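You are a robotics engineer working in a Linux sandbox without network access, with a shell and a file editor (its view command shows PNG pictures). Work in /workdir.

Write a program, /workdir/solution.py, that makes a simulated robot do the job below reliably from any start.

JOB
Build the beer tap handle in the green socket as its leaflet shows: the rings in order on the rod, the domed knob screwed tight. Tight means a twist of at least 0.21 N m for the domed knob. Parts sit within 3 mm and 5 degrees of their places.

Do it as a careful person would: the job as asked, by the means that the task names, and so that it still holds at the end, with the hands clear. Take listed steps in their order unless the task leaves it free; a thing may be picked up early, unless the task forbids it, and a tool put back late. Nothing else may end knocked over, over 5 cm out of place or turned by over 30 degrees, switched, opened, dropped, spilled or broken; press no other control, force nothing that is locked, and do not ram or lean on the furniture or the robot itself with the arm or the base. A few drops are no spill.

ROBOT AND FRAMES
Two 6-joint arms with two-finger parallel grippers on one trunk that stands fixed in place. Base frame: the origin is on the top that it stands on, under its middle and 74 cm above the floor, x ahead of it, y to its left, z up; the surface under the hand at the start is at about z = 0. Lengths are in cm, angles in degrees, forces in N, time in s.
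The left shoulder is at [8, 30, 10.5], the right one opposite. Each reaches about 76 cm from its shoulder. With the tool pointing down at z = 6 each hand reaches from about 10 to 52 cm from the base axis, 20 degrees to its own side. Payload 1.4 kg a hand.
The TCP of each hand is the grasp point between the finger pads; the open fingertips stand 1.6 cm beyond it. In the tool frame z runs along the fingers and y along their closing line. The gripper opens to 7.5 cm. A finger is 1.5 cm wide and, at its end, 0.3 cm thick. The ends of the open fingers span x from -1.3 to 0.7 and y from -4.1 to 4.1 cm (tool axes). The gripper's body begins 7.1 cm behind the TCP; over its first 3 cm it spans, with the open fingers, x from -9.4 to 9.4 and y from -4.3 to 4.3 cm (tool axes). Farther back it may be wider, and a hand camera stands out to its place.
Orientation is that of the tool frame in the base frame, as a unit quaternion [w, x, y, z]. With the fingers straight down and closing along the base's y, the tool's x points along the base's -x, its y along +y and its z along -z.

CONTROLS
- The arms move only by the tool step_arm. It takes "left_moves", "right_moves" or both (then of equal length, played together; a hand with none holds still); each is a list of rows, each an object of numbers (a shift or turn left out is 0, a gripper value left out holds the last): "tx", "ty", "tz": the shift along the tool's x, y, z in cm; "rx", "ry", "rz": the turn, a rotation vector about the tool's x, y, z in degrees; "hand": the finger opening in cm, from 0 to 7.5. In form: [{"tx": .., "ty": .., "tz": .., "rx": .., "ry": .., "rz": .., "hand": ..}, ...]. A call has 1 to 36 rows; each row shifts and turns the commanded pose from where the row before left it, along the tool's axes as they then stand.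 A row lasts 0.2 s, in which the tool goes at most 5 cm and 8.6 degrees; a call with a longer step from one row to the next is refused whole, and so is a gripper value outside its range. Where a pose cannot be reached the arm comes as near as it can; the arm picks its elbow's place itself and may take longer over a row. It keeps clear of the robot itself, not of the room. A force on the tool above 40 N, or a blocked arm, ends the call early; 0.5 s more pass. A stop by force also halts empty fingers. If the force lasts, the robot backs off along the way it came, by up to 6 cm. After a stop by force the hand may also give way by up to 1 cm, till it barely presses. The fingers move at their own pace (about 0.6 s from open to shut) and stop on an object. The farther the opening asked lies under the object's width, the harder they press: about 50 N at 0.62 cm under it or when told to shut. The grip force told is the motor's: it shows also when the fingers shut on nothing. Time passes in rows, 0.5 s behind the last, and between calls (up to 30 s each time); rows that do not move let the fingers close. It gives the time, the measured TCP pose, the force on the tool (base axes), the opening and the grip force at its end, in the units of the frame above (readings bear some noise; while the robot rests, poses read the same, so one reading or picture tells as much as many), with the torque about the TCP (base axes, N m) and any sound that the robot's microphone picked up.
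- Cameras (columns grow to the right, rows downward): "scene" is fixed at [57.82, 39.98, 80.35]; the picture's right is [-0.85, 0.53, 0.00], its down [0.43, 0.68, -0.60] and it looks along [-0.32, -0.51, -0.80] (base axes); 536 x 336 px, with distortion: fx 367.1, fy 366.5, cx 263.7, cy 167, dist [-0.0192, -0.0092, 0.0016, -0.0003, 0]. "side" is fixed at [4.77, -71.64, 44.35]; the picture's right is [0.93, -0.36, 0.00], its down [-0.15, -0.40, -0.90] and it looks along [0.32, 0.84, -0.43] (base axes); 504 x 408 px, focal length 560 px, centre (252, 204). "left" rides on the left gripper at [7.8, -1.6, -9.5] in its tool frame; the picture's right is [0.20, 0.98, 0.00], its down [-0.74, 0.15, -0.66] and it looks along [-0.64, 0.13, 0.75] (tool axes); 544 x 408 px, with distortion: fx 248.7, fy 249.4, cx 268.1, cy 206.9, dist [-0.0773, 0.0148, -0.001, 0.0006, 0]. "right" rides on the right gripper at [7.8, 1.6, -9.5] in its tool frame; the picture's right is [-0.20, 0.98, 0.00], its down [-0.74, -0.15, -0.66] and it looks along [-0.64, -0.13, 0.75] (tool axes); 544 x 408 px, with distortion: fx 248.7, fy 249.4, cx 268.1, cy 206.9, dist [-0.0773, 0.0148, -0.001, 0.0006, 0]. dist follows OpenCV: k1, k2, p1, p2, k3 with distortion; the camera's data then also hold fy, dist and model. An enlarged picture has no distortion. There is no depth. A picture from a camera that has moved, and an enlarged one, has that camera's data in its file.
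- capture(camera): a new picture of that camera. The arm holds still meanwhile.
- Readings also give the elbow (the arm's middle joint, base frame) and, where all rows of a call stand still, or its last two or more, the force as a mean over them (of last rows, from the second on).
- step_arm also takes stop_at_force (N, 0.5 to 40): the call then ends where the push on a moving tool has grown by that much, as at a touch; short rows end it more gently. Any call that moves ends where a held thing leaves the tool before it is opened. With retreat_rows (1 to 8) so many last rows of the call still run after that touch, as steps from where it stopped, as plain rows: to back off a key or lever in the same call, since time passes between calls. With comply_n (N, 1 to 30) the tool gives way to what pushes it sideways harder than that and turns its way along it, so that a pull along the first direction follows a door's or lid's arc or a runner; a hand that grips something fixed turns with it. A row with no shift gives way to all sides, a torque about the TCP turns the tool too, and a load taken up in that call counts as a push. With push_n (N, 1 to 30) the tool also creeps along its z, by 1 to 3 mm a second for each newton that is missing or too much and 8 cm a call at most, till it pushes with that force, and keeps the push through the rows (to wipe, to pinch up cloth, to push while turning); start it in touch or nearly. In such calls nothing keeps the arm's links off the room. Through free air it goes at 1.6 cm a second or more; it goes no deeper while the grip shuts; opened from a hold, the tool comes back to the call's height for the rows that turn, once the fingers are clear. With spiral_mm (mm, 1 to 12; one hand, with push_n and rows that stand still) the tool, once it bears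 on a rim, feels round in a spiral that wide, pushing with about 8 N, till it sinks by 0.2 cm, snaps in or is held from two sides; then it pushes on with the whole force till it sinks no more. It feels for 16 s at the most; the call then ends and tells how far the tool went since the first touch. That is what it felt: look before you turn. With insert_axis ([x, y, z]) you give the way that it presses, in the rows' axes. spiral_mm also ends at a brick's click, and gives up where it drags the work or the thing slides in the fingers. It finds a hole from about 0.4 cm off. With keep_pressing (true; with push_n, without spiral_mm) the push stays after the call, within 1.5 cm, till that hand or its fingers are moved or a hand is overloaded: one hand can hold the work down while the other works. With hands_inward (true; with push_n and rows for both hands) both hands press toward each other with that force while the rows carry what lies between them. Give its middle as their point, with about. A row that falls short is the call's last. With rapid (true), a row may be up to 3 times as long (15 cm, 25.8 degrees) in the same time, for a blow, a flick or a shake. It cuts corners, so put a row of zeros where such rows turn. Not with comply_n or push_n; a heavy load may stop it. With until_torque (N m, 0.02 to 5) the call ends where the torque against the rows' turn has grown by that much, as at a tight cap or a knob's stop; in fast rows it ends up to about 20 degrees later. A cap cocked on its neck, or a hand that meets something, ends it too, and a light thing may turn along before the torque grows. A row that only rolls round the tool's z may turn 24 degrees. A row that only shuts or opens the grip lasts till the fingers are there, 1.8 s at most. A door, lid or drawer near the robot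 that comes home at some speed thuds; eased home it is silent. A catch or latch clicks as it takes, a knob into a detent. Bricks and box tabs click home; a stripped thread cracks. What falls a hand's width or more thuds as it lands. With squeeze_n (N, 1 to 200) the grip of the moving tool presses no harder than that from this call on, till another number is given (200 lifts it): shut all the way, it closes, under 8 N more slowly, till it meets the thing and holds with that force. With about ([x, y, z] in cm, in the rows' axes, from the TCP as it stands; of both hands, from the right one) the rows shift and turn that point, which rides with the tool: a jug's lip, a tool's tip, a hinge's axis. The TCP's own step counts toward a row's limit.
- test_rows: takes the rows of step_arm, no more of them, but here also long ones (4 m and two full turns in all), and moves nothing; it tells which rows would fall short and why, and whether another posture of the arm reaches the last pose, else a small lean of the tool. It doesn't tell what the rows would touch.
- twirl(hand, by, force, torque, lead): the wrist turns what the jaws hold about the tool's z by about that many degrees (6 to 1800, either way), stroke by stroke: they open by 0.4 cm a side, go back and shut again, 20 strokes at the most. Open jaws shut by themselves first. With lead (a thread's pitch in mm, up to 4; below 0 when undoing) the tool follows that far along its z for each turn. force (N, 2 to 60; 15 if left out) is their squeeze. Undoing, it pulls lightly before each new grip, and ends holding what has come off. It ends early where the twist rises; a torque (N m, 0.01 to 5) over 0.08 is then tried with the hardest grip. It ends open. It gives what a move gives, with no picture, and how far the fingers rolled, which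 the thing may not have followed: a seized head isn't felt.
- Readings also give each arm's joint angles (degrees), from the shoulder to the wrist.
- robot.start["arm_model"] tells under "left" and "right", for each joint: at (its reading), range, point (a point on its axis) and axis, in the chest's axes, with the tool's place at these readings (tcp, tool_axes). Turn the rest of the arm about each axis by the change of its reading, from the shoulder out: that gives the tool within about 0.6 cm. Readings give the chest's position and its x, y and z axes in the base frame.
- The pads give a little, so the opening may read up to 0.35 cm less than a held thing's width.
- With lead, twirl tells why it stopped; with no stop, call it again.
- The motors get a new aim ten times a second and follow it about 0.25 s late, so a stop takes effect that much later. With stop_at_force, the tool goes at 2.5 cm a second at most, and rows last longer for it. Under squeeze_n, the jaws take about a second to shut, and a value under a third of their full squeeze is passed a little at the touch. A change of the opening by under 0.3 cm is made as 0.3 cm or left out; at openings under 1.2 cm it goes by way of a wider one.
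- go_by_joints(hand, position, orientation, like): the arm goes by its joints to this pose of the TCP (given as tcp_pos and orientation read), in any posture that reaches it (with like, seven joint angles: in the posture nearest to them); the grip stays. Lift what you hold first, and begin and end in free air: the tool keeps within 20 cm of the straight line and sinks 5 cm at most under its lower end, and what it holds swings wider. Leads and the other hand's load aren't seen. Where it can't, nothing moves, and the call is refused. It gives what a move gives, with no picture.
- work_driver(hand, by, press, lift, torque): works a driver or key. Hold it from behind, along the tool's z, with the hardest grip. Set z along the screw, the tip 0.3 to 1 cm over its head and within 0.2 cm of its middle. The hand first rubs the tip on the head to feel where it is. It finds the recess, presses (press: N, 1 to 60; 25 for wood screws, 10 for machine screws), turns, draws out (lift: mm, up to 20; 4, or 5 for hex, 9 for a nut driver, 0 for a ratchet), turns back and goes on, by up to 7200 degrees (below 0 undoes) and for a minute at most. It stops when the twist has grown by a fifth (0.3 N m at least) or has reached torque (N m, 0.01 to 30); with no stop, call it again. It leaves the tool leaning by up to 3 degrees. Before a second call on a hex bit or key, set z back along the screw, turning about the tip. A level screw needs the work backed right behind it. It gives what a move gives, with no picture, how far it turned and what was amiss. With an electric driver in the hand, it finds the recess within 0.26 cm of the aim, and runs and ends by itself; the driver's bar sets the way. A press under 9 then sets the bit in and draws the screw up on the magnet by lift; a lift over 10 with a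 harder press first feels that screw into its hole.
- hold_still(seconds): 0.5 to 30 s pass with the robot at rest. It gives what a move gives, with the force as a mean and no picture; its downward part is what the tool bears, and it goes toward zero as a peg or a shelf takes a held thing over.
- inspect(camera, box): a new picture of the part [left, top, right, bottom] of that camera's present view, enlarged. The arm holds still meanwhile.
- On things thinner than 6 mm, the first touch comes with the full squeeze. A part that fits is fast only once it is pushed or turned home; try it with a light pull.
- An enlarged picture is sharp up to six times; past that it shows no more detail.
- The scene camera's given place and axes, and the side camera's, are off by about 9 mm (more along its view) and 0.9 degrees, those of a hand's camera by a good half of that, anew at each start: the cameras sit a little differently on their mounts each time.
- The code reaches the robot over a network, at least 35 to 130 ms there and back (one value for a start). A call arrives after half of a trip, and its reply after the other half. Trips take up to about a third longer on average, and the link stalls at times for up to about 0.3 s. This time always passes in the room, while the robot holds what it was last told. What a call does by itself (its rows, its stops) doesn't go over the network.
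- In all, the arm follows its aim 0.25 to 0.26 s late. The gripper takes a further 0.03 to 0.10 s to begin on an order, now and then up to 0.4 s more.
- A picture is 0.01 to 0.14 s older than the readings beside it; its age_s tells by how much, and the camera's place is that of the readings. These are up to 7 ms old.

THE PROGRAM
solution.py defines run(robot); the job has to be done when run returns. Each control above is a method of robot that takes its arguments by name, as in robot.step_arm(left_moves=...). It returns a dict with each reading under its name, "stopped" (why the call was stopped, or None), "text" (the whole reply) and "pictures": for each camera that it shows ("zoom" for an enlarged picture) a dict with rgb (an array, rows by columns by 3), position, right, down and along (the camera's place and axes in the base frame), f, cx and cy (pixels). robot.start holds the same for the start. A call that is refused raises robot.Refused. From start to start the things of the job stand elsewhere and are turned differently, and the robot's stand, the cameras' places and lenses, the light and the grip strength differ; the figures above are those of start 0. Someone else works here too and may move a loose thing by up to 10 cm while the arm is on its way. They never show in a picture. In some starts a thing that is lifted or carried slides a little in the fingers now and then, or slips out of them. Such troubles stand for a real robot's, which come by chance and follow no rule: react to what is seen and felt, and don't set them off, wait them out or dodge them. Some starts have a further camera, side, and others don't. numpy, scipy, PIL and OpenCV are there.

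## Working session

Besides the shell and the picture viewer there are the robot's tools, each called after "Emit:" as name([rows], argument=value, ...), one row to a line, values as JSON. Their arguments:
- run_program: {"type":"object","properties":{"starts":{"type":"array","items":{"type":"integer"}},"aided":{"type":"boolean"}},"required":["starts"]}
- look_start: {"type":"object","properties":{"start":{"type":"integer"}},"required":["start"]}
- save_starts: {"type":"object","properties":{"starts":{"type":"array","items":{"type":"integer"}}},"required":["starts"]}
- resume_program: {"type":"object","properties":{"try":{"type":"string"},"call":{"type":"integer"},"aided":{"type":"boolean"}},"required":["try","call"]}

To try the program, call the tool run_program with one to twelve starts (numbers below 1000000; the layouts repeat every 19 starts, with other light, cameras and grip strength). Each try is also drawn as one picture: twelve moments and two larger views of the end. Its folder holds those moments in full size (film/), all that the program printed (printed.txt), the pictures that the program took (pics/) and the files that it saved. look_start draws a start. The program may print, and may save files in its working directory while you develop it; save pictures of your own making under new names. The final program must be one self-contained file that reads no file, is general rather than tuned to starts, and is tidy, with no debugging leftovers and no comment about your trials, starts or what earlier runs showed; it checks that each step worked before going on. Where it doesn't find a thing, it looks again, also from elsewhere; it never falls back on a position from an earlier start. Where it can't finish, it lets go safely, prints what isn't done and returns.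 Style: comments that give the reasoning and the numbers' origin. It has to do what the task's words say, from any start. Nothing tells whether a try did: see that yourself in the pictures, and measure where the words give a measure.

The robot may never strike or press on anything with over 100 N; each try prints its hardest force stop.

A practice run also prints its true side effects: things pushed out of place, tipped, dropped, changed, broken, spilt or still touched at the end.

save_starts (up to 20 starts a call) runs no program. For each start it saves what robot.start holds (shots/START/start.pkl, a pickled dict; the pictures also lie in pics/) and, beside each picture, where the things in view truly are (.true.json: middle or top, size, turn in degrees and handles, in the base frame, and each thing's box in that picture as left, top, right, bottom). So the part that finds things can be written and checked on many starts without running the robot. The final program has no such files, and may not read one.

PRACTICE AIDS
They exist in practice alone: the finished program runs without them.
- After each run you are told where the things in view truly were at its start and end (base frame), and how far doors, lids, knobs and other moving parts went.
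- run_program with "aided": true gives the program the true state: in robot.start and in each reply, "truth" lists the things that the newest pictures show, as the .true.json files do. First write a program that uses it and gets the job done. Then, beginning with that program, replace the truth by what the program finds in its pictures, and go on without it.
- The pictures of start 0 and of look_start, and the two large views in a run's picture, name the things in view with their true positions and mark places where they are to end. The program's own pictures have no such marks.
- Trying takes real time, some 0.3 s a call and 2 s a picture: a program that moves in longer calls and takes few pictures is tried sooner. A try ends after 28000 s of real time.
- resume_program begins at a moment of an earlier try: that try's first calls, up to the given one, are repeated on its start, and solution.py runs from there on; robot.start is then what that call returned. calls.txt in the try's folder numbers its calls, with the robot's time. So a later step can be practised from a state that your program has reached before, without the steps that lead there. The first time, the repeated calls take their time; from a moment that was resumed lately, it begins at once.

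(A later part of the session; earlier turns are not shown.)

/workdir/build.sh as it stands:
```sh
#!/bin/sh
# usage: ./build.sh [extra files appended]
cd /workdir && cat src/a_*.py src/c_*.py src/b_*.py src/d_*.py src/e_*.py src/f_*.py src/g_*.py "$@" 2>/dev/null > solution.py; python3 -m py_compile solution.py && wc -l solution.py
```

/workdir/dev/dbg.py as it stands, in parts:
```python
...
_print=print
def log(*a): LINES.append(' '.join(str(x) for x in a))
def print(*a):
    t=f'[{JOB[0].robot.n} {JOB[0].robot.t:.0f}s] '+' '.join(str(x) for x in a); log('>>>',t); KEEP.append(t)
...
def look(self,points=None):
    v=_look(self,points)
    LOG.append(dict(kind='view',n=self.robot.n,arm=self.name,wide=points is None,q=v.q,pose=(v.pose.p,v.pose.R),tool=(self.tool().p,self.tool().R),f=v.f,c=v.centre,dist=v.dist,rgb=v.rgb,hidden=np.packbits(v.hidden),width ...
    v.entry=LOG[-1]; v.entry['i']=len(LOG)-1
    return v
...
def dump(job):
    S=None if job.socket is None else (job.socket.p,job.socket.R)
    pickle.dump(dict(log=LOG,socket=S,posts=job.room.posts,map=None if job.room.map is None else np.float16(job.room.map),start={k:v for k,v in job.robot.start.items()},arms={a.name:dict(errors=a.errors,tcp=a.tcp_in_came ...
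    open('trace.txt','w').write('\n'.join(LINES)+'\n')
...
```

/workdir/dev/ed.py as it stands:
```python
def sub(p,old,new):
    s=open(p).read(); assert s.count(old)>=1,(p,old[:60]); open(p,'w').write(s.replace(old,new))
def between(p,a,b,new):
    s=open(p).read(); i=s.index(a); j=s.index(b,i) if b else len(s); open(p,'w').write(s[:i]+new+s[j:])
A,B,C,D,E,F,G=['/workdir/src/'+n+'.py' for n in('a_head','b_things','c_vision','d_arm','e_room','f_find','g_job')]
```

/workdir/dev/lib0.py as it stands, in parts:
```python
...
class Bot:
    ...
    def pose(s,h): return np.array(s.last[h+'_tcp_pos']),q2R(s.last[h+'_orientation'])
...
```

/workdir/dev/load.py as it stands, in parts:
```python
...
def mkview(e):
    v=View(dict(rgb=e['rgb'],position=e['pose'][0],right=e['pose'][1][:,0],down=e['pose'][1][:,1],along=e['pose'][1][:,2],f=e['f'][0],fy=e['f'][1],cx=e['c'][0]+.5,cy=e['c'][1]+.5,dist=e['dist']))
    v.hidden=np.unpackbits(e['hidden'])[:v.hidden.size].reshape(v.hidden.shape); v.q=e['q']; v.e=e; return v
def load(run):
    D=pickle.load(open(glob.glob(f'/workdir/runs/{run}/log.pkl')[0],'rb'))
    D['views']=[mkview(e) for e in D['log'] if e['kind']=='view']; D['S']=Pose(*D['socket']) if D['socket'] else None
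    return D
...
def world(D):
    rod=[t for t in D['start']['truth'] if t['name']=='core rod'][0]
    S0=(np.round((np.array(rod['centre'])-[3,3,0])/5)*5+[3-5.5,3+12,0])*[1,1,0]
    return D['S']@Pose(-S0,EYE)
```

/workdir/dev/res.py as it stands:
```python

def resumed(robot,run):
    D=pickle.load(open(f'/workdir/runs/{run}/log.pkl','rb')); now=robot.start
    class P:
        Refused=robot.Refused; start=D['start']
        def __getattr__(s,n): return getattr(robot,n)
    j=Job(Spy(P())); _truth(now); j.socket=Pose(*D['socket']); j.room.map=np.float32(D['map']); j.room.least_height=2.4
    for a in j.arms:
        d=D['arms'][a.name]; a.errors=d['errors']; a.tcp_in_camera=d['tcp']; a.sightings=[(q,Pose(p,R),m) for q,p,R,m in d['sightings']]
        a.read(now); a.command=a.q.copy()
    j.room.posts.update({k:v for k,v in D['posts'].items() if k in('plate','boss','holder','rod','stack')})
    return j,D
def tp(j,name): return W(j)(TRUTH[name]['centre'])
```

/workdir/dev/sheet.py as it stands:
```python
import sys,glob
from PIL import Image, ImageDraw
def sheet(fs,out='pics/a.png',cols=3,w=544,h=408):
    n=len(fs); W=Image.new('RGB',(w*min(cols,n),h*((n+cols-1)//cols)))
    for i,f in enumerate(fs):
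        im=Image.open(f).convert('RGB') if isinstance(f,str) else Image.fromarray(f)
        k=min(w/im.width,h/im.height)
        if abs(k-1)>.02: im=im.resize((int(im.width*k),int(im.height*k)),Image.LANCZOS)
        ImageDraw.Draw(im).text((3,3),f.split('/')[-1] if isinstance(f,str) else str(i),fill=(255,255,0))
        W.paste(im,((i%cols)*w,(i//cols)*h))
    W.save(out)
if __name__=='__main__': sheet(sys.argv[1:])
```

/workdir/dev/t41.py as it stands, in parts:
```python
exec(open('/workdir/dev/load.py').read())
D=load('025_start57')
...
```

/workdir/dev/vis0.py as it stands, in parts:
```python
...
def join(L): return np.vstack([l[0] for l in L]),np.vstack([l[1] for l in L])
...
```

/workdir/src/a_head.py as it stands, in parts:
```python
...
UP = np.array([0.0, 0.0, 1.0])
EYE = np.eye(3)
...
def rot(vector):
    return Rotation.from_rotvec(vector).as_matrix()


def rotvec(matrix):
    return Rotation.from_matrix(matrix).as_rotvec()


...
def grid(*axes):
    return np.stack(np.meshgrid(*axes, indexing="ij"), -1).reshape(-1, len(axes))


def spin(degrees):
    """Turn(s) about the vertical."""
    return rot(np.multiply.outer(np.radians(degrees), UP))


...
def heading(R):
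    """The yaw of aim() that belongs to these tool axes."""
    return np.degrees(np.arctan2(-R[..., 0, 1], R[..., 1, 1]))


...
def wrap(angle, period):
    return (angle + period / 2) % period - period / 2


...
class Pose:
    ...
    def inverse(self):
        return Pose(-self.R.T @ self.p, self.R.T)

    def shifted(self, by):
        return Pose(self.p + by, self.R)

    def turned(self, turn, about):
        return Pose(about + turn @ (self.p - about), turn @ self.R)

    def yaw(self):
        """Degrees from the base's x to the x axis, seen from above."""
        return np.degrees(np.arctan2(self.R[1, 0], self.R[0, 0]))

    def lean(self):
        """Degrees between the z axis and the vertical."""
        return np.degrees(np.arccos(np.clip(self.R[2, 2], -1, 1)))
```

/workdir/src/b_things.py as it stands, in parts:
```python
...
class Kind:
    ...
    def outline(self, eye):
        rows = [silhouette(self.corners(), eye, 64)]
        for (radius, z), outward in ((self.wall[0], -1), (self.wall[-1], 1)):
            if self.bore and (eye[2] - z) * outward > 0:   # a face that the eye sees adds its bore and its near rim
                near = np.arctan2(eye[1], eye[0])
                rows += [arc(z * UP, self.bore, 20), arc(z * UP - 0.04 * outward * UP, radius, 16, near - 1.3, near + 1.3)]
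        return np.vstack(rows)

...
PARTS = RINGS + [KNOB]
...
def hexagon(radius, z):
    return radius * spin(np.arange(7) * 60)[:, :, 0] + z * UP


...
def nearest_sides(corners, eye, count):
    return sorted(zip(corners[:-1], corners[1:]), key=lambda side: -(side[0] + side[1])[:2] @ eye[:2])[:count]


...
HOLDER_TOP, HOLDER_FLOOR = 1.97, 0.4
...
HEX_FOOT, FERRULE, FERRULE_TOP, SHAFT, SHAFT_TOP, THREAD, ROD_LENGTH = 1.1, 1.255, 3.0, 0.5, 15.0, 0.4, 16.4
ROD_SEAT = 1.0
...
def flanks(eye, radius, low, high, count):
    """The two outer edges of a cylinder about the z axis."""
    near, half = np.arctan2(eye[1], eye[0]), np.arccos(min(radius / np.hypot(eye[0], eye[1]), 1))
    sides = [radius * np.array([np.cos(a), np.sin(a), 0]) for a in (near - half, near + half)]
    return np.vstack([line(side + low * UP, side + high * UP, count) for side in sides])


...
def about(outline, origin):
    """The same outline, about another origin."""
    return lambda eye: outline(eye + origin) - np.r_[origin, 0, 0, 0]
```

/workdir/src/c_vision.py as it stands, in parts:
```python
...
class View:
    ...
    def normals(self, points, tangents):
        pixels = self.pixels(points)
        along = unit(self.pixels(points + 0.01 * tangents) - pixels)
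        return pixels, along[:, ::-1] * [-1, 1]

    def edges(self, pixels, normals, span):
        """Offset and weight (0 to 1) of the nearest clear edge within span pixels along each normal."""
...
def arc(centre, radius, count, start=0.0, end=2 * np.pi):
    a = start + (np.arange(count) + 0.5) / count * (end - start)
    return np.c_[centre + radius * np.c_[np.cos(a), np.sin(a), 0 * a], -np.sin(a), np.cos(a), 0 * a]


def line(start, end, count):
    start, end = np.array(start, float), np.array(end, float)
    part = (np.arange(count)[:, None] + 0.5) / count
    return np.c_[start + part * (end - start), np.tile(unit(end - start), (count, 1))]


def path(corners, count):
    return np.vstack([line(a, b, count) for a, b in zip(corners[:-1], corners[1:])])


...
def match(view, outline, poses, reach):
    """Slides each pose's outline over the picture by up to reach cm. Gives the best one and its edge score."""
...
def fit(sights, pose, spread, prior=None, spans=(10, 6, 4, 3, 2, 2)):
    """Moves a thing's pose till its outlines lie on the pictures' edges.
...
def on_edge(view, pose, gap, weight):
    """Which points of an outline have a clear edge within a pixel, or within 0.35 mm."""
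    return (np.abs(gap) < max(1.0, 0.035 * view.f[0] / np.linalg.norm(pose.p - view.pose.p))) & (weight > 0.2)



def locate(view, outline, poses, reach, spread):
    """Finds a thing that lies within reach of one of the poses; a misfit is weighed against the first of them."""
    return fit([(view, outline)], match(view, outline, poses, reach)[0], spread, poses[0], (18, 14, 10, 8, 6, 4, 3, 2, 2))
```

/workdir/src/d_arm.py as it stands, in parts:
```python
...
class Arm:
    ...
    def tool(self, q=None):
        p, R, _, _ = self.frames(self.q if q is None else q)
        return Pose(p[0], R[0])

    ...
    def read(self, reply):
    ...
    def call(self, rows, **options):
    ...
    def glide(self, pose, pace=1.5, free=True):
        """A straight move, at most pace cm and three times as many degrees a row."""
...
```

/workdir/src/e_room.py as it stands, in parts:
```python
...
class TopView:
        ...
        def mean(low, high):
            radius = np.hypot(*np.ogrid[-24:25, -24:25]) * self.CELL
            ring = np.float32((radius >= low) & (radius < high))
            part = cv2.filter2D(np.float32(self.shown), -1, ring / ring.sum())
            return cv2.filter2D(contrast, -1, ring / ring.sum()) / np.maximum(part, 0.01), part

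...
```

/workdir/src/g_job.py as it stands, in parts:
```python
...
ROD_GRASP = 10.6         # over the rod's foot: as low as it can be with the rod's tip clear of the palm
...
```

View /workdir/pics/a.png

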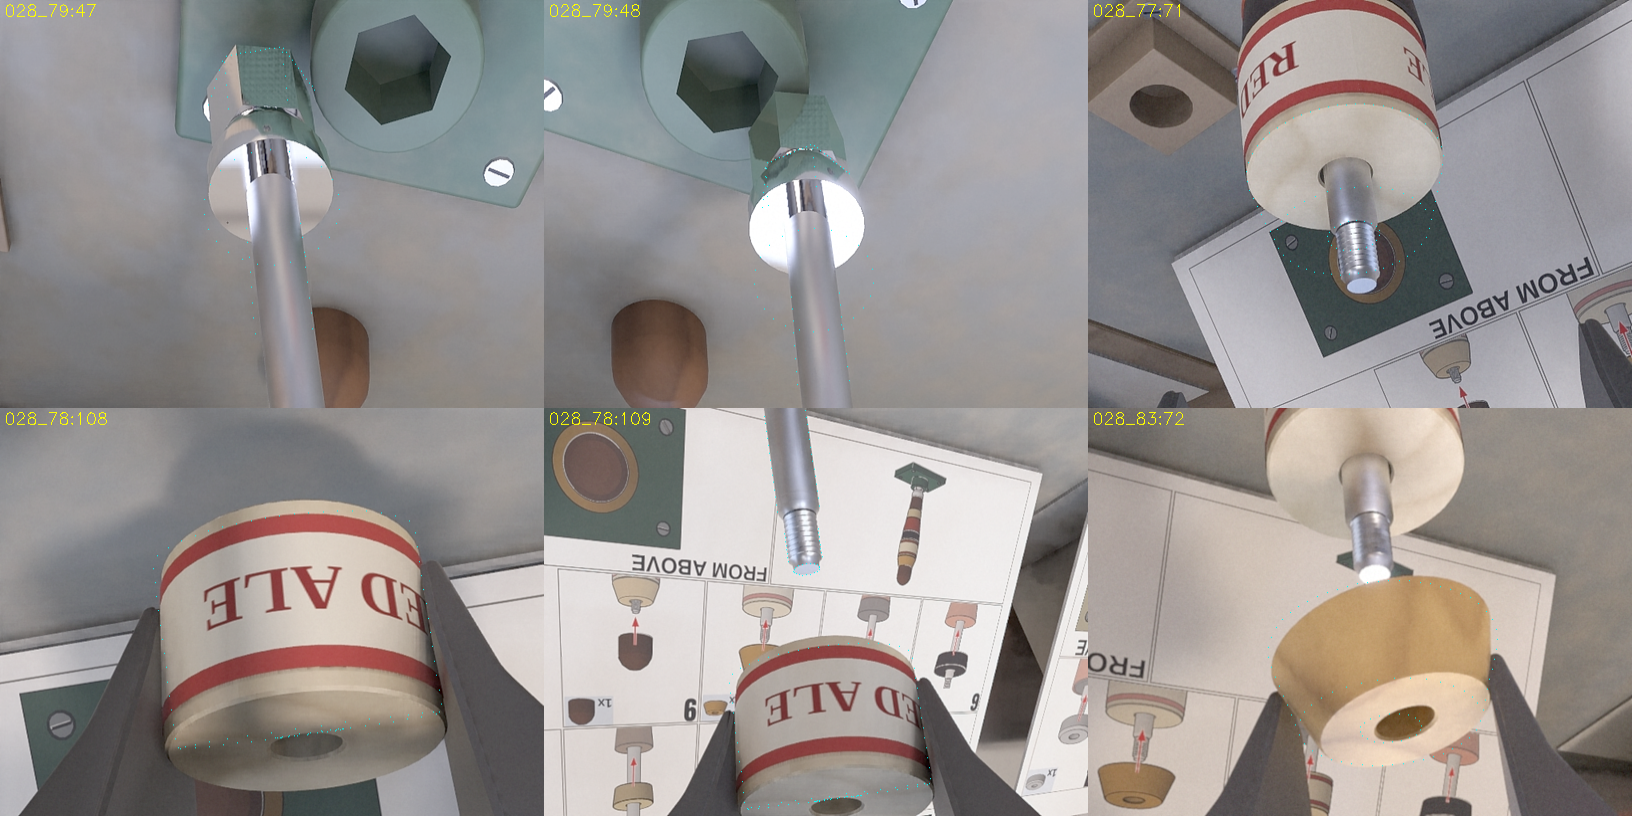

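```bash
cd /workdir && cat > dev/collect.py <<'E'
exec(open('/workdir/dev/load.py').read())
import os
out=[]
for r in sorted(glob.glob('/workdir/runs/0*_start*')):
    name=os.path.basename(r)
    if int(name[:3])<20 or name[:3] in ('022','023','026','027') or not os.path.exists(r+'/log.pkl'): continue
    D=pickle.load(open(r+'/log.pkl','rb'))
    if not D['socket'] or not D['start'].get('truth'): continue
    D['S']=Pose(*D['socket']); Wd=world(D)
    for e in D['log']:
        for f in e.get('fits',[]):
            if f[0] in('in hand','foot','sits'):
                t=e['truth'].get(f[1] or 'core rod')
                if t: out.append(dict(run=name,e={k:v for k,v in e.items() if k not in('truth','fits')},what=f[0],name=f[1],pose=f[3],share=f[4],centre=Wd(t['centre']),tilt=t['tilt'],yaw=t['yaw'],S=D['socket']))
for w in ('in hand','foot','sits'):
    L=[o for o in out if o['what']==w]; print(w,len(L)); pickle.dump(L,open(f'/workdir/dev/set_{w[:2]}.pkl','wb'))
E
python3 dev/collect.py && cat > dev/t42.py <<'E'
exec(open('/workdir/dev/load.py').read())
L=pickle.load(open('/workdir/dev/set_si.pkl','rb')); K={k.name:k for k in PARTS}
def share_of(view,pose,rows): return on_edge(view,pose,*view.edges(*view.normals(pose(rows[:,:3]),rows[:,3:]@pose.R.T),3)).mean()
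R=[]
for o in L:
    v=mkview(o['e']); k=K[o['name']]; pose=Pose(*o['pose']); S=Pose(*o['S'])
    there=np.linalg.norm(pose(k.height/2*UP)-o['centre'])<.7
    rows=k.outline(pose.inverse()(v.pose.p)); up=share_of(v,pose,rows[rows[:,2]>k.height/5])
    def bare(eye,z=pose.p[2]):
        rows=np.vstack([flanks(eye,SHAFT,FERRULE_TOP,SHAFT_TOP,150),flanks(eye,THREAD,SHAFT_TOP,ROD_LENGTH-.1,16),arc(ROD_LENGTH*UP,.31,12)])
        h=rows[:,2]+ROD_SEAT-z
        return rows[(h>0.1)&(h<k.height-.2)]
    rod=Pose(S.p+ROD_SEAT*UP,EYE); best=0
    p2,_=match(v,bare,[rod],.25); b=share_of(v,p2,bare(p2.inverse()(v.pose.p)))
    R.append((there,up,b,o['run'],o['e']['i'],k.name[:5]))
for t in (1,0):
    X=[r for r in R if r[0]==t]; print(t,len(X),'up',np.percentile([r[1] for r in X],[0,2,10,50,90,100]),'bare',np.percentile([r[2] for r in X],[0,2,10,50,90,98,100]))
    X.sort(key=lambda r:(r[1]-r[2])*(1 if t else -1))
    for r in X[:8]: print('  %.2f %.2f'%r[1:3],r[3:])
E
python3 dev/t42.py
```

```text
in hand 584
foot 121
sits 275
1 249 up [0.5  0.61 0.72 0.82 0.89 1.  ] bare [0.   0.   0.06 0.22 0.5  0.6  0.7 ]
  0.57 0.52 ('021_start44', 52, 'brown')
  0.81 0.70 ('028_start77', 62, 'black')
  0.82 0.70 ('025_start63', 67, 'black')
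  0.79 0.67 ('021_start47', 55, 'brown')
  0.82 0.69 ('025_start63', 51, 'brown')
  0.84 0.69 ('028_start88', 79, 'red c')
  0.66 0.50 ('025_start44', 87, 'domed')
  0.81 0.60 ('028_start88', 83, 'black')
0 26 up [0.11 0.13 0.15 0.23 0.35 0.49] bare [0.06 0.08 0.12 0.34 0.76 0.91 0.94]
  0.37 0.19 ('028_start88', 91, 'oak s')
  0.49 0.31 ('028_start77', 71, 'oak s')
  0.23 0.06 ('025_start60', 97, 'oak s')
  0.22 0.09 ('028_start90', 78, 'oak s')
  0.26 0.16 ('028_start88', 90, 'oak s')
  0.31 0.22 ('028_start77', 70, 'oak s')
  0.16 0.09 ('028_start80', 103, 'oak s')
  0.22 0.16 ('025_start60', 96, 'oak s')
```

```bash
cd /workdir && cat > dev/t43.py <<'E'
exec(open('/workdir/dev/load.py').read())
L=pickle.load(open('/workdir/dev/set_in.pkl','rb')); K={k.name:k for k in PARTS}; rng=np.random.default_rng(0)
def refit(view,outline,guesses,reach,spread,good=.72):
    best=(guesses[0],0)
    for i,g in enumerate(guesses):
        pose,share=locate(view,outline,[g],reach,spread)
        if share>best[1]+(.03 if i else 0): best=pose,share
        if best[1]>good: break
    return best
R=[]
for o in L:
    if o['share']>.72 and o['tilt']<4 and rng.random()>.25: continue
    v=mkview(o['e']); v.hidden[:]=0; k=K[o['name']]; tool=Pose(*o['e']['tool'])
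    there=np.linalg.norm(tool.p-o['centre'])<2.5
    exp=Pose((o['centre'] if there else tool.p-.8*UP)-k.height/2*UP+rng.normal(0,.15,3),spin(heading(tool.R))); piv=exp(.8*UP)
    G=[exp.turned(rot(np.radians(exp.R@[r,s,0])),piv) for r in(0,-9,9) for s in(0,-7,7,-14,14,-21,21)]
    t=time.time(); pose,share=refit(v,k.outline,G,1.0,[.2,.1,.15,.05,.08,.001]); t=time.time()-t
    old=Pose(*o['pose'])
    R.append((there,share,o['share'],np.linalg.norm(pose(k.height/2*UP)-o['centre']),np.linalg.norm(old(k.height/2*UP)-o['centre']),pose.lean(),old.lean(),o['tilt'],t,o['run'],o['e']['i'],k.name[:5]))
X=[r for r in R if r[0]]; A=np.array([r[1:9] for r in X]); print(len(X)); print('share',np.percentile(A[:,0],[0,2,10,50]),'old',np.percentile(A[:,1],[0,2,10,50]),'err',np.percentile(A[:,2],[50,90,100]),np.percentile(A[:,3],[50,90,100]),'lean err',np.percentile(abs(A[:,4]-A[:,6]),[50,90,98,100]),np.percentile(abs(A[:,5]-A[:,6]),[50,90,98,100]),'t',A[:,7].max())
for r in X:
    if r[1]<.66 or abs(r[5]-r[7])>2.5 or abs(r[6]-r[7])>3: print(np.array(r[1:8]),r[9:])
print('absent',[round(r[1],2) for r in R if not r[0]])
E
python3 dev/t43.py
```

```text
179
share [0.31 0.71 0.75 0.83] old [0.26 0.5  0.67 0.83] err [0.12 0.22 0.72] [0.14 0.28 2.41] lean err [0.69 1.34 3.46 7.36] [ 0.71  1.9  17.91 24.2 ] t 0.29584383964538574
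[ 0.85  0.58  0.04  0.32  0.22 11.45  0.  ] ('024_start49', 72, 'label')
[0.31 0.83 0.53 2.41 8.12 1.4  2.  ] ('024_start53', 100, 'domed')
[0.8  0.69 0.14 0.12 4.37 2.31 0.  ] ('025_start44', 85, 'domed')
[0.88 0.6  0.12 0.23 0.62 5.15 0.  ] ('025_start55', 78, 'label')
[ 0.87  0.64  0.15  0.13  0.32 17.59  1.  ] ('025_start65', 69, 'label')
[0.84 0.52 0.12 0.24 1.33 8.34 0.  ] ('025_start74', 66, 'label')
[ 0.9   0.58  0.11  0.39  0.56 21.08  1.  ] ('028_start78', 108, 'label')
[ 0.81  0.48  0.11  0.38 17.25  0.42 20.  ] ('028_start78', 109, 'label')
[ 0.88  0.39  0.09  0.14 17.98  5.74 20.  ] ('028_start78', 110, 'label')
[0.77 0.57 0.11 0.14 2.   5.42 2.  ] ('028_start80', 68, 'label')
[ 0.81  0.26  0.03  0.29 10.72  0.61 11.  ] ('028_start83', 72, 'oak s')
[ 0.67  0.44  0.27  0.44 35.84 16.8  41.  ] ('028_start89', 76, 'oak s')
[0.77 0.72 0.14 0.06 7.36 0.6  0.  ] ('028_start89', 83, 'domed')
[ 0.87  0.64  0.11  0.39  0.67 21.8   1.  ] ('028_start90', 69, 'label')
[ 0.78  0.56  0.08  0.05 18.61 14.37 21.  ] ('028_start90', 70, 'label')
[0.85 0.64 0.22 0.13 1.82 6.16 1.  ] ('028_start90', 72, 'label')
[0.77 0.69 0.5  0.17 5.31 0.38 6.  ] ('028_start90', 73, 'label')
absent [np.float64(0.19), np.float64(0.4), np.float64(0.42), np.float64(0.41), np.float64(0.34), np.float64(0.54), np.float64(0.33), np.float64(0.33), np.float64(0.48), np.float64(0.42)]
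```

```bash
cd /workdir && cat > dev/t44.py <<'E'
exec(open('/workdir/dev/load.py').read())
L=pickle.load(open('/workdir/dev/set_fo.pkl','rb')); rng=np.random.default_rng(0)
def refit(view,outline,guesses,reach,spread,good=.72):
    best=(guesses[0],0)
    for i,g in enumerate(guesses):
        pose,share=locate(view,outline,[g],reach,spread)
        if share>best[1]+(.03 if i else 0): best=pose,share
        if best[1]>good: break
    return best
def shank(eye): return np.vstack([arc(FERRULE_TOP*UP,FERRULE,40),flanks(eye,SHAFT,FERRULE_TOP+.2,FERRULE_TOP+5,14)])
piv=ROD_GRASP*UP; R=[]
for n,o in enumerate(L):
    bad=o['run']=='028_start79'
    if bad and n%6: continue
    v=mkview(o['e']); v.hidden[:]=0; tool=Pose(*o['e']['tool']); old=Pose(*o['pose'])
    exp=old if bad else old.shifted(rng.uniform(0,2.2)*UP*(n%2)+rng.normal(0,.1,3)).turned(rot(rng.normal(0,.05)*tool.R[:,1]),tool.p)
    t=time.time()
    G=[exp@Pose(-s*UP,EYE) for s in(0,.7,1.4,2.1,2.8)]
    # pivot stays at the fingers
    best=(None,0)
    for s in (0,.7,1.4,2.1,2.8):
        out=about(shank,piv+s*UP); gs=[exp.turned(rot(np.radians(a)*tool.R[:,1]),exp.p) for a in range(-18,19,3)]
        g,_=match(v,out,gs,.8); pose,share=fit([(v,out)],g,[.15,.15,.4,.08,.08,.001],Pose(exp.p,g.R),(14,10,8,6,4,3,2,2))
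        if share>best[1]: best=pose@Pose(-s*UP,EYE),share
    p1,s1=best; out=about(foot_outline,piv); fits=[]
    for turn in range(-30,30,10):
        prior=p1@Pose(np.zeros(3),spin(turn)); g,_=match(v,out,[prior],.3); fits.append(fit([(v,out)],g,[.1,.1,.15,.03,.03,.15],prior))
    p2,s2=max(fits,key=lambda e:e[1]); t=time.time()-t
    S=Pose(*o['S']); err=lambda p:p((8.2-ROD_GRASP)*UP)-o['centre']; ye=lambda p:wrap(p.yaw()-S.yaw()-o['yaw']-90,60)
    R.append((s1,s2,o['share'],*err(p2),ye(p2),ye(old),p2.lean(),o['tilt']))
    if bad or s2<.62 or abs(err(p2)).max()>.3 or abs(ye(p2))>3: print(o['run'],o['e']['i'],np.array(R[-1]),'old err',err(old))
print(np.percentile(np.abs(R),[0,10,50,90,100],axis=0),t)
E
python3 dev/t44.py
```

```text
020_start22 52 [ 0.84  0.69  0.75  0.01  0.    0.15  3.37 -0.23  4.13  1.  ] old err [0.14 0.15 0.08]
021_start40 45 [0.79 0.78 0.81 0.27 0.35 0.05 0.61 1.04 2.27 0.  ] old err [ 0.17  0.26 -0.19]
021_start45 56 [ 0.87  0.75  0.9  -0.07 -0.01  0.18 16.16 -0.65  1.77  1.  ] old err [-0.06 -0.01 -0.  ]
024_start49 52 [  0.84   0.76   0.84   0.05  -0.08  -0.07 -11.98  -0.05   1.51   2.  ] old err [ 0.02 -0.14 -0.1 ]
024_start55 56 [ 0.66  0.64  0.76 -0.03 -0.13  0.36 19.12  0.36  3.88  1.  ] old err [ 0.27 -0.05 -0.2 ]
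025_start55 55 [0.66 0.68 0.68 0.31 0.34 0.03 0.09 0.07 1.18 4.  ] old err [0.26 0.3  0.02]
025_start55 56 [ 0.68  0.64  0.72  0.09  0.06  0.5  -0.56 -0.07  1.24  2.  ] old err [ 0.29  0.09 -0.05]
028_start79 52 [ 0.75  0.76  0.44 -0.5  -0.6  -0.56 -1.28 -7.76  0.41  5.  ] old err [-0.48 -0.58  1.49]
028_start79 58 [  0.75   0.69   0.53  -0.48  -0.32  -0.3   -0.08 -20.92   0.83   5.  ] old err [-0.4  -0.32  1.74]
028_start79 64 [  0.76   0.88   0.5   -0.52   0.05  -0.07  -0.06 -29.89   0.72   4.  ] old err [-0.4  -0.06  1.83]
028_start79 70 [ 0.84  0.89  0.42 -0.47 -0.35 -0.22 -0.01 19.59  0.14  3.  ] old err [-0.44 -0.35  1.84]
028_start79 76 [  0.78   0.88   0.49  -0.6    0.28  -0.14  -0.17 -13.15   2.66   4.  ] old err [-0.54  0.2   1.85]
028_start79 82 [ 0.85  0.82  0.45 -0.27 -0.24 -0.24  0.65 17.69  0.64  1.  ] old err [-0.29 -0.22  1.93]
028_start79 88 [ 0.71  0.74  0.5  -0.47 -0.14 -0.08 -0.62 22.71  3.65  8.  ] old err [-0.28 -0.06  1.77]
028_start85 43 [ 0.67  0.6   0.74  0.09  0.13  0.27 -0.75 -0.19  1.96  1.  ] old err [ 0.33  0.18 -0.15]
028_start85 44 [ 0.6   0.72  0.72  0.42  0.11 -0.15 -0.25 -0.1   0.63  1.  ] old err [ 0.4   0.11 -0.19]
028_start89 46 [ 0.62  0.6   0.75 -0.14 -0.03  0.45  0.29  0.39  0.89  1.  ] old err [-0.12 -0.03  0.09]
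[[ 0.58  0.6   0.42  0.    0.    0.    0.    0.01  0.04  0.  ]
 [ 0.71  0.7   0.72  0.02  0.01  0.01  0.04  0.06  0.16  0.  ]
 [ 0.87  0.89  0.86  0.1   0.09  0.08  0.35  0.29  0.98  1.  ]
 [ 0.92  0.95  0.93  0.27  0.23  0.21  0.87  1.26  2.    2.  ]
 [ 0.95  0.96  0.96  0.6   0.6   0.56 19.12 29.89  4.13  8.  ]] 0.15364313125610352
```

```bash
cd /workdir && sed -n 80,96p runs/028_start79/calls.txt; ls runs/028_start79/pics | sed -n 1,6p; python3 - <<'E'
exec(open('/workdir/dev/load.py').read())
D=load('028_start79'); Wd=world(D)
for i in (46,47,48,49,52,58,64,70):
    e=D['views'][i].e; t=e['truth']['core rod']; T=Pose(*e['tool']); print(i,'rod centre in tool',T.inverse()(Wd(t['centre'])),'tilt',t['tilt'],'w',e['width'], 'tool tilt %.1f'%(180-T.lean()))
print(t)
for r,i in (('025_start60',47),('028_start76',47),('028_start77',46)):
    D=load(r); Wd=world(D)
    for v in D['views']:
        e=v.e
        if e['note'].startswith('foot'): t=e['truth']['core rod']; T=Pose(*e['tool']); print(r,T.inverse()(Wd(t['centre'])),t['tilt'],e['width'])
E
```

```text
80 88.0 s step_arm
81 90.8 s step_arm
82 90.9 s inspect
83 92.7 s step_arm
84 93.5 s step_arm
85 94.2 s step_arm
86 95.1 s step_arm
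87 95.9 s step_arm
88 97.5 s step_arm
89 99.9 s step_arm
90 101.5 s step_arm
91 103.3 s step_arm
92 104.3 s step_arm
93 105.3 s step_arm
94 106.0 s step_arm
95 106.1 s inspect
96 107.6 s step_arm
000_left.json
000_left.png
000_right.json
000_right.png
000_scene.json
000_scene.png
46 rod centre in tool [-4.5  -0.06  4.64] tilt 12 w 6.5 tool tilt 21.2
47 rod centre in tool [ 0.58 -0.39  3.92] tilt 9 w 0.92 tool tilt 25.4
48 rod centre in tool [ 0.66 -0.02  3.88] tilt 2 w 0.92 tool tilt 30.1
49 rod centre in tool [0.5  0.26 3.88] tilt 5 w 0.92 tool tilt 26.8
52 rod centre in tool [0.28 0.08 3.91] tilt 5 w 0.92 tool tilt 26.2
58 rod centre in tool [0.46 0.04 3.83] tilt 5 w 0.92 tool tilt 27.1
64 rod centre in tool [ 0.55 -0.07  3.78] tilt 4 w 0.92 tool tilt 28.7
70 rod centre in tool [ 0.39 -0.08  3.78] tilt 3 w 0.92 tool tilt 30.0
{'name': 'core rod', 'centre': [39.2, -13.6, 10.6], 'size': [2.5, 2.5, 16.4], 'yaw': -28.0, 'tilt': 3, 'foot_top_z': [2.3, 18.9]}
025_start60 [0.63 0.1  2.14] 0 0.88
025_start60 [ 0.71 -0.07  2.12] 1 0.88
028_start76 [0.7  0.12 2.06] 0 0.88
028_start76 [ 0.69 -0.01  1.99] 0 0.88
028_start77 [ 0.69 -0.08  2.13] 1 0.9
028_start77 [0.72 0.08 2.02] 1 0.9
```

```bash
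cd /workdir && cat > dev/exp14.py <<'E'
def run(robot):
    job,D=resumed(robot,'028_start79'); a=job.right; out=[]
    try:
        rod=Pose(*D['log'][46]['fits'][0][3]); hp=np.array([*D['posts']['holder'][:2],0]); up=Pose(hp+HOLDER_FLOOR*UP,EYE)
        def rel(txt):
            a.look(a.tool().p+grid([-3,3],[-3,3],[-10,-4])); t=TRUTH['core rod']; out.append(f"{txt} {a.tool().inverse()(tp(job,'core rod'))} t{t['tilt']} c{t['centre']} w{a.width} F{a.force}")
        rel('grip'); now=a.tool(); raised=up@rod.inverse()@now; out.append(f'holder {hp-job.socket.p} foot {rod.p-hp} move {raised.p-now.p}')
        for f in (.33,.66,1):
            a.glide(Pose(now.p+f*(raised.p-now.p),rot(f*rotvec(raised.R@now.R.T))@now.R),.5,free=False); rel('raise')
        for z in (.8,1.6,2.4,3.2,4,5,6):
            a.glide(raised.shifted(z*UP),.7); rel(f'lift {z}')
        a.call([{}]*20); rel('wait')
    except Exception: out.append(traceback.format_exc()[-600:])
    finally:
        dump(job); _print('\n'.join(out))
E
./build.sh dev/dbg.py dev/res.py dev/exp14.py
```

```text
1712 solution.py
```

Emit:
resume_program(try="028_start79", call=88, aided=true)

```text
start 79: the program ran to its end; ended at 114 s after 23 calls; force stops 0; side effects: tap core is still touched; picture: runs/029_start79/film.png
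truly, at the start (base frame, cm): core rod middle [43.6, -28.4, 8.6], turned -72.0 degrees; brown foot ring middle [36.5, 10.4, 1.1], turned 117.0 degrees; pale ring middle [48.1, -27.7, 0.8], turned 58.0 degrees; red cone ring middle [23.7, -15.5, 1.2], turned -166.0 degrees; black ring middle [27.8, -30.9, 0.8], turned -57.0 degrees; label barrel middle [30.5, -20.0, 1.5], turned 6.0 degrees; oak shoulder ring middle [40.3, -40.8, 0.8], turned 4.0 degrees; domed knob middle [47.8, -14.3, 1.6], turned -174.0 degrees; red sleeve middle [34.5, 28.0, 3.8], turned 90.0 degrees; black thumb nut middle [37.5, 41.0, 12.5], turned -90.0 degrees; clamp washer middle [37.5, 41.0, 10.7], turned 90.0 degrees; worn sleeve middle [37.5, 41.0, 6.2], turned 90.0 degrees; wide green sleeve middle [41.5, 19.0, 3.8], turned 90.0 degrees; leaflet middle [61.9, 41.0, 13.3], turned -90.0 degrees; pale slat middle [21.9, -50.6, 2.3], turned 0.0 degrees; leaflet middle [62.9, -6.6, 13.3], turned -89.0 degrees
truly, at the end (base frame, cm): core rod middle [42.6, -26.8, 11.9], turned -76.0 degrees; brown foot ring middle [36.5, 10.4, 1.1], turned 117.0 degrees; pale ring middle [48.1, -27.7, 0.8], turned 58.0 degrees; red cone ring middle [23.7, -15.5, 1.2], turned -166.0 degrees; black ring middle [27.8, -30.9, 0.8], turned -57.0 degrees; label barrel middle [30.5, -20.0, 1.5], turned 6.0 degrees; oak shoulder ring middle [40.3, -40.8, 0.8], turned 4.0 degrees; domed knob middle [47.8, -14.3, 1.6], turned -174.0 degrees; black thumb nut middle [37.5, 41.0, 12.5], turned -90.0 degrees; clamp washer middle [37.5, 41.0, 10.7], turned 90.0 degrees; worn sleeve middle [37.5, 41.0, 6.2], turned 90.0 degrees; red sleeve middle [34.5, 28.0, 3.8], turned 90.0 degrees; leaflet middle [62.9, -6.6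, 13.3], turned -89.0 degrees; wide green sleeve middle [41.5, 19.0, 3.8], turned 90.0 degrees; pale slat middle [21.9, -50.6, 2.3], turned 0.0 degrees; pale slat middle [21.9, -54.8, 2.3], turned 0.0 degrees
grip [0.83 0.11 2.21] t12 c[43.6, -28.4, 8.6] w0.9 F[0.7 1.3 0.4]
holder [  5.05 -12.05   0.  ] foot [-0.   -0.04  0.68] move [-1.12  2.15 -0.05]
raise [ 0.81 -0.1   2.23] t8 c[43.3, -28.0, 8.6] w0.9 F[ 4.4 -1.1  2.9]
raise [ 0.79 -0.02  2.23] t4 c[43.0, -27.4, 8.6] w0.9 F[ 2.  -0.7  2.7]
raise [ 0.79 -0.    2.22] t3 c[42.7, -26.8, 8.6] w0.9 F[ 1.6 -0.8  2. ]
lift 0.8 [0.79 0.05 2.21] t2 c[42.6, -26.8, 8.8] w0.9 F[-3.1 -0.8 -2.5]
lift 1.6 [0.86 0.13 2.2 ] t2 c[42.6, -26.8, 10.0] w0.9 F[-4.5 -0.4 -2.9]
lift 2.4 [ 1.74 -0.04  4.44] t1 c[43.1, -26.8, 8.6] w0.92 F[-1.6 -0.5 -2.9]
lift 3.2 [1.72 0.1  4.43] t1 c[43.0, -26.8, 9.4] w0.92 F[-0.4  0.8 -0.9]
lift 4 [1.74 0.02 4.46] t1 c[42.9, -26.8, 10.1] w0.92 F[-3.1 -1.1 -3.6]
lift 5 [ 1.71 -0.09  4.44] t2 c[42.2, -26.9, 10.8] w0.92 F[-5.4 -1.3 -4.4]
lift 6 [1.7  0.11 4.4 ] t2 c[42.6, -26.8, 11.9] w0.92 F[-5.  -0.8 -5.3]
wait [1.73 0.09 4.4 ] t2 c[42.6, -26.8, 11.9] w0.92 F[-1.7 -0.1 -4.3]
```

```bash
cd /workdir
python3 - <<'E'
exec(open('dev/ed.py').read())
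between(C,'\n\ndef locate(',None,'''
def locate(view, outline, guesses, reach, spread, enough=0.75):
    """Finds a thing that lies within reach of one of the guesses, of which the likeliest comes first."""
    best = (guesses[0], -1.0)
    for guess in guesses:
        start, _ = match(view, outline, [guess], reach)
        pose, share = fit([(view, outline)], start, spread, guess, (18, 14, 10, 8, 6, 4, 3, 2, 2))
        if share > best[1] + 0.02:
            best = pose, share
        if share > enough:
            break
    return best
''')
between(B,'def foot_outline','def about','''def shank_outline(eye):
    """What shows of the held rod however it is turned: the ferrule's top and the shaft over it."""
    return np.vstack([arc(FERRULE_TOP * UP, FERRULE, 24), flanks(eye, SHAFT, FERRULE_TOP + 0.2, FERRULE_TOP + 3, 8)])


def foot_outline(eye):
    """The lower end of the held rod. The chrome mirrors its surroundings, so only these edges can be trusted."""
    sides = nearest_sides(hexagon(HEX_FOOT, 0), eye, 3)
    return np.vstack([*(line(a, b, count) for (a, b), count in zip(sides, (12, 12, 6))),
                      *(line(corner, corner + 1.6 * UP, 5) for corner in sides[0]), shank_outline(eye)])


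''')
E
cat > dev/t44.py <<'E'
exec(open('/workdir/dev/load.py').read())
L=pickle.load(open('/workdir/dev/set_fo.pkl','rb')); rng=np.random.default_rng(0)
piv=ROD_GRASP*UP; R=[]
for n,o in enumerate(L):
    bad=o['run']=='028_start79'
    if bad and n%6: continue
    v=mkview(o['e']); v.hidden[:]=0; tool=Pose(*o['e']['tool']); old=Pose(*o['pose'])
    exp=old if bad else old.shifted(rng.uniform(0,3.2)*UP*(n%2)+rng.normal(0,.1,3)).turned(rot(rng.normal(0,.05 if n%2 else .01)*tool.R[:,1]),tool.p)
    t=time.time()
    G=[exp.shifted(-s*UP).turned(rot(np.radians(a)*tool.R[:,1]),tool.p) for a in (0,-6,6,-12,12) for s in np.arange(0,4.5,.7)]
    p1,s1=locate(v,about(shank_outline,piv),G,1.0,[.2,.15,.4,.08,.05,.001],.8)
    p2,s2=locate(v,about(foot_outline,piv),[b@Pose(np.zeros(3),spin(a)) for b in(exp,p1) for a in range(-30,30,10)],1.0,[.1,.1,.15,.03,.03,.15],1)
    t=time.time()-t
    S=Pose(*o['S']); err=lambda p:p((8.2-ROD_GRASP)*UP)-o['centre']; ye=lambda p:wrap(p.yaw()-S.yaw()-o['yaw']-90,60)
    R.append((s1,s2,o['share'],*err(p2),ye(p2),ye(old),p2.lean(),o['tilt'],err(p1)[2],np.linalg.norm(p2(-piv)[:2]-old(-piv)[:2])))
    if bad or s2<.62 or abs(err(p2)).max()>.4 or abs(ye(p2))>3 or s1<.6: print(o['run'],o['e']['i'],np.array(R[-1]))
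print(np.percentile(np.abs(R),[0,10,50,90,100],axis=0),t)
E
python3 dev/t44.py
```

```text
025_start55 55 [ 0.57  0.68  0.68  0.29  0.33  0.01 -0.1   0.07  1.36  4.    0.02  0.  ]
025_start55 56 [ 0.62  0.62  0.72  0.02  0.04  0.57 -2.11 -0.07  1.07  2.    0.59  0.44]
028_start79 52 [ 0.82  0.76  0.44 -0.61 -0.7  -0.18 -1.13 -7.76  0.22  5.   -0.2   0.71]
028_start79 58 [  0.75   0.86   0.53  -0.52  -0.39  -0.02  -0.69 -20.92   1.4    5.    -0.15   0.74]
028_start79 64 [  0.8    0.86   0.5   -0.52   0.05  -0.09  -0.05 -29.89   0.7    4.    -0.23   0.61]
028_start79 70 [ 0.78  0.88  0.42 -0.53 -0.42 -0.23  0.02 19.59  0.71  3.   -0.39  0.55]
028_start79 76 [  0.8    0.85   0.49  -0.62   0.27   0.11   0.14 -13.15   2.79   4.    -0.12   0.71]
028_start79 82 [ 0.82  0.79  0.45 -0.42 -0.28 -0.16  0.12 17.69  1.37  1.   -0.28  0.57]
028_start79 88 [ 0.7   0.74  0.5  -0.32 -0.06 -0.3   0.22 22.71  2.06  8.   -0.34  0.33]
028_start85 43 [ 0.65  0.62  0.74 -0.09  0.07  0.48 -1.15 -0.19  2.17  1.    0.58  0.74]
[[ 0.57  0.62  0.42  0.    0.    0.    0.01  0.01  0.04  0.    0.    0.  ]
 [ 0.71  0.74  0.72  0.02  0.02  0.02  0.05  0.06  0.22  0.    0.02  0.01]
 [ 0.85  0.88  0.86  0.1   0.08  0.1   0.27  0.29  0.84  1.    0.1   0.03]
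 [ 0.93  0.95  0.93  0.29  0.25  0.22  1.02  1.26  1.92  2.    0.27  0.32]
 [ 0.95  0.97  0.96  0.62  0.7   0.57  2.11 29.89  4.17  8.    0.59  0.74]] 0.1748490333557129
```

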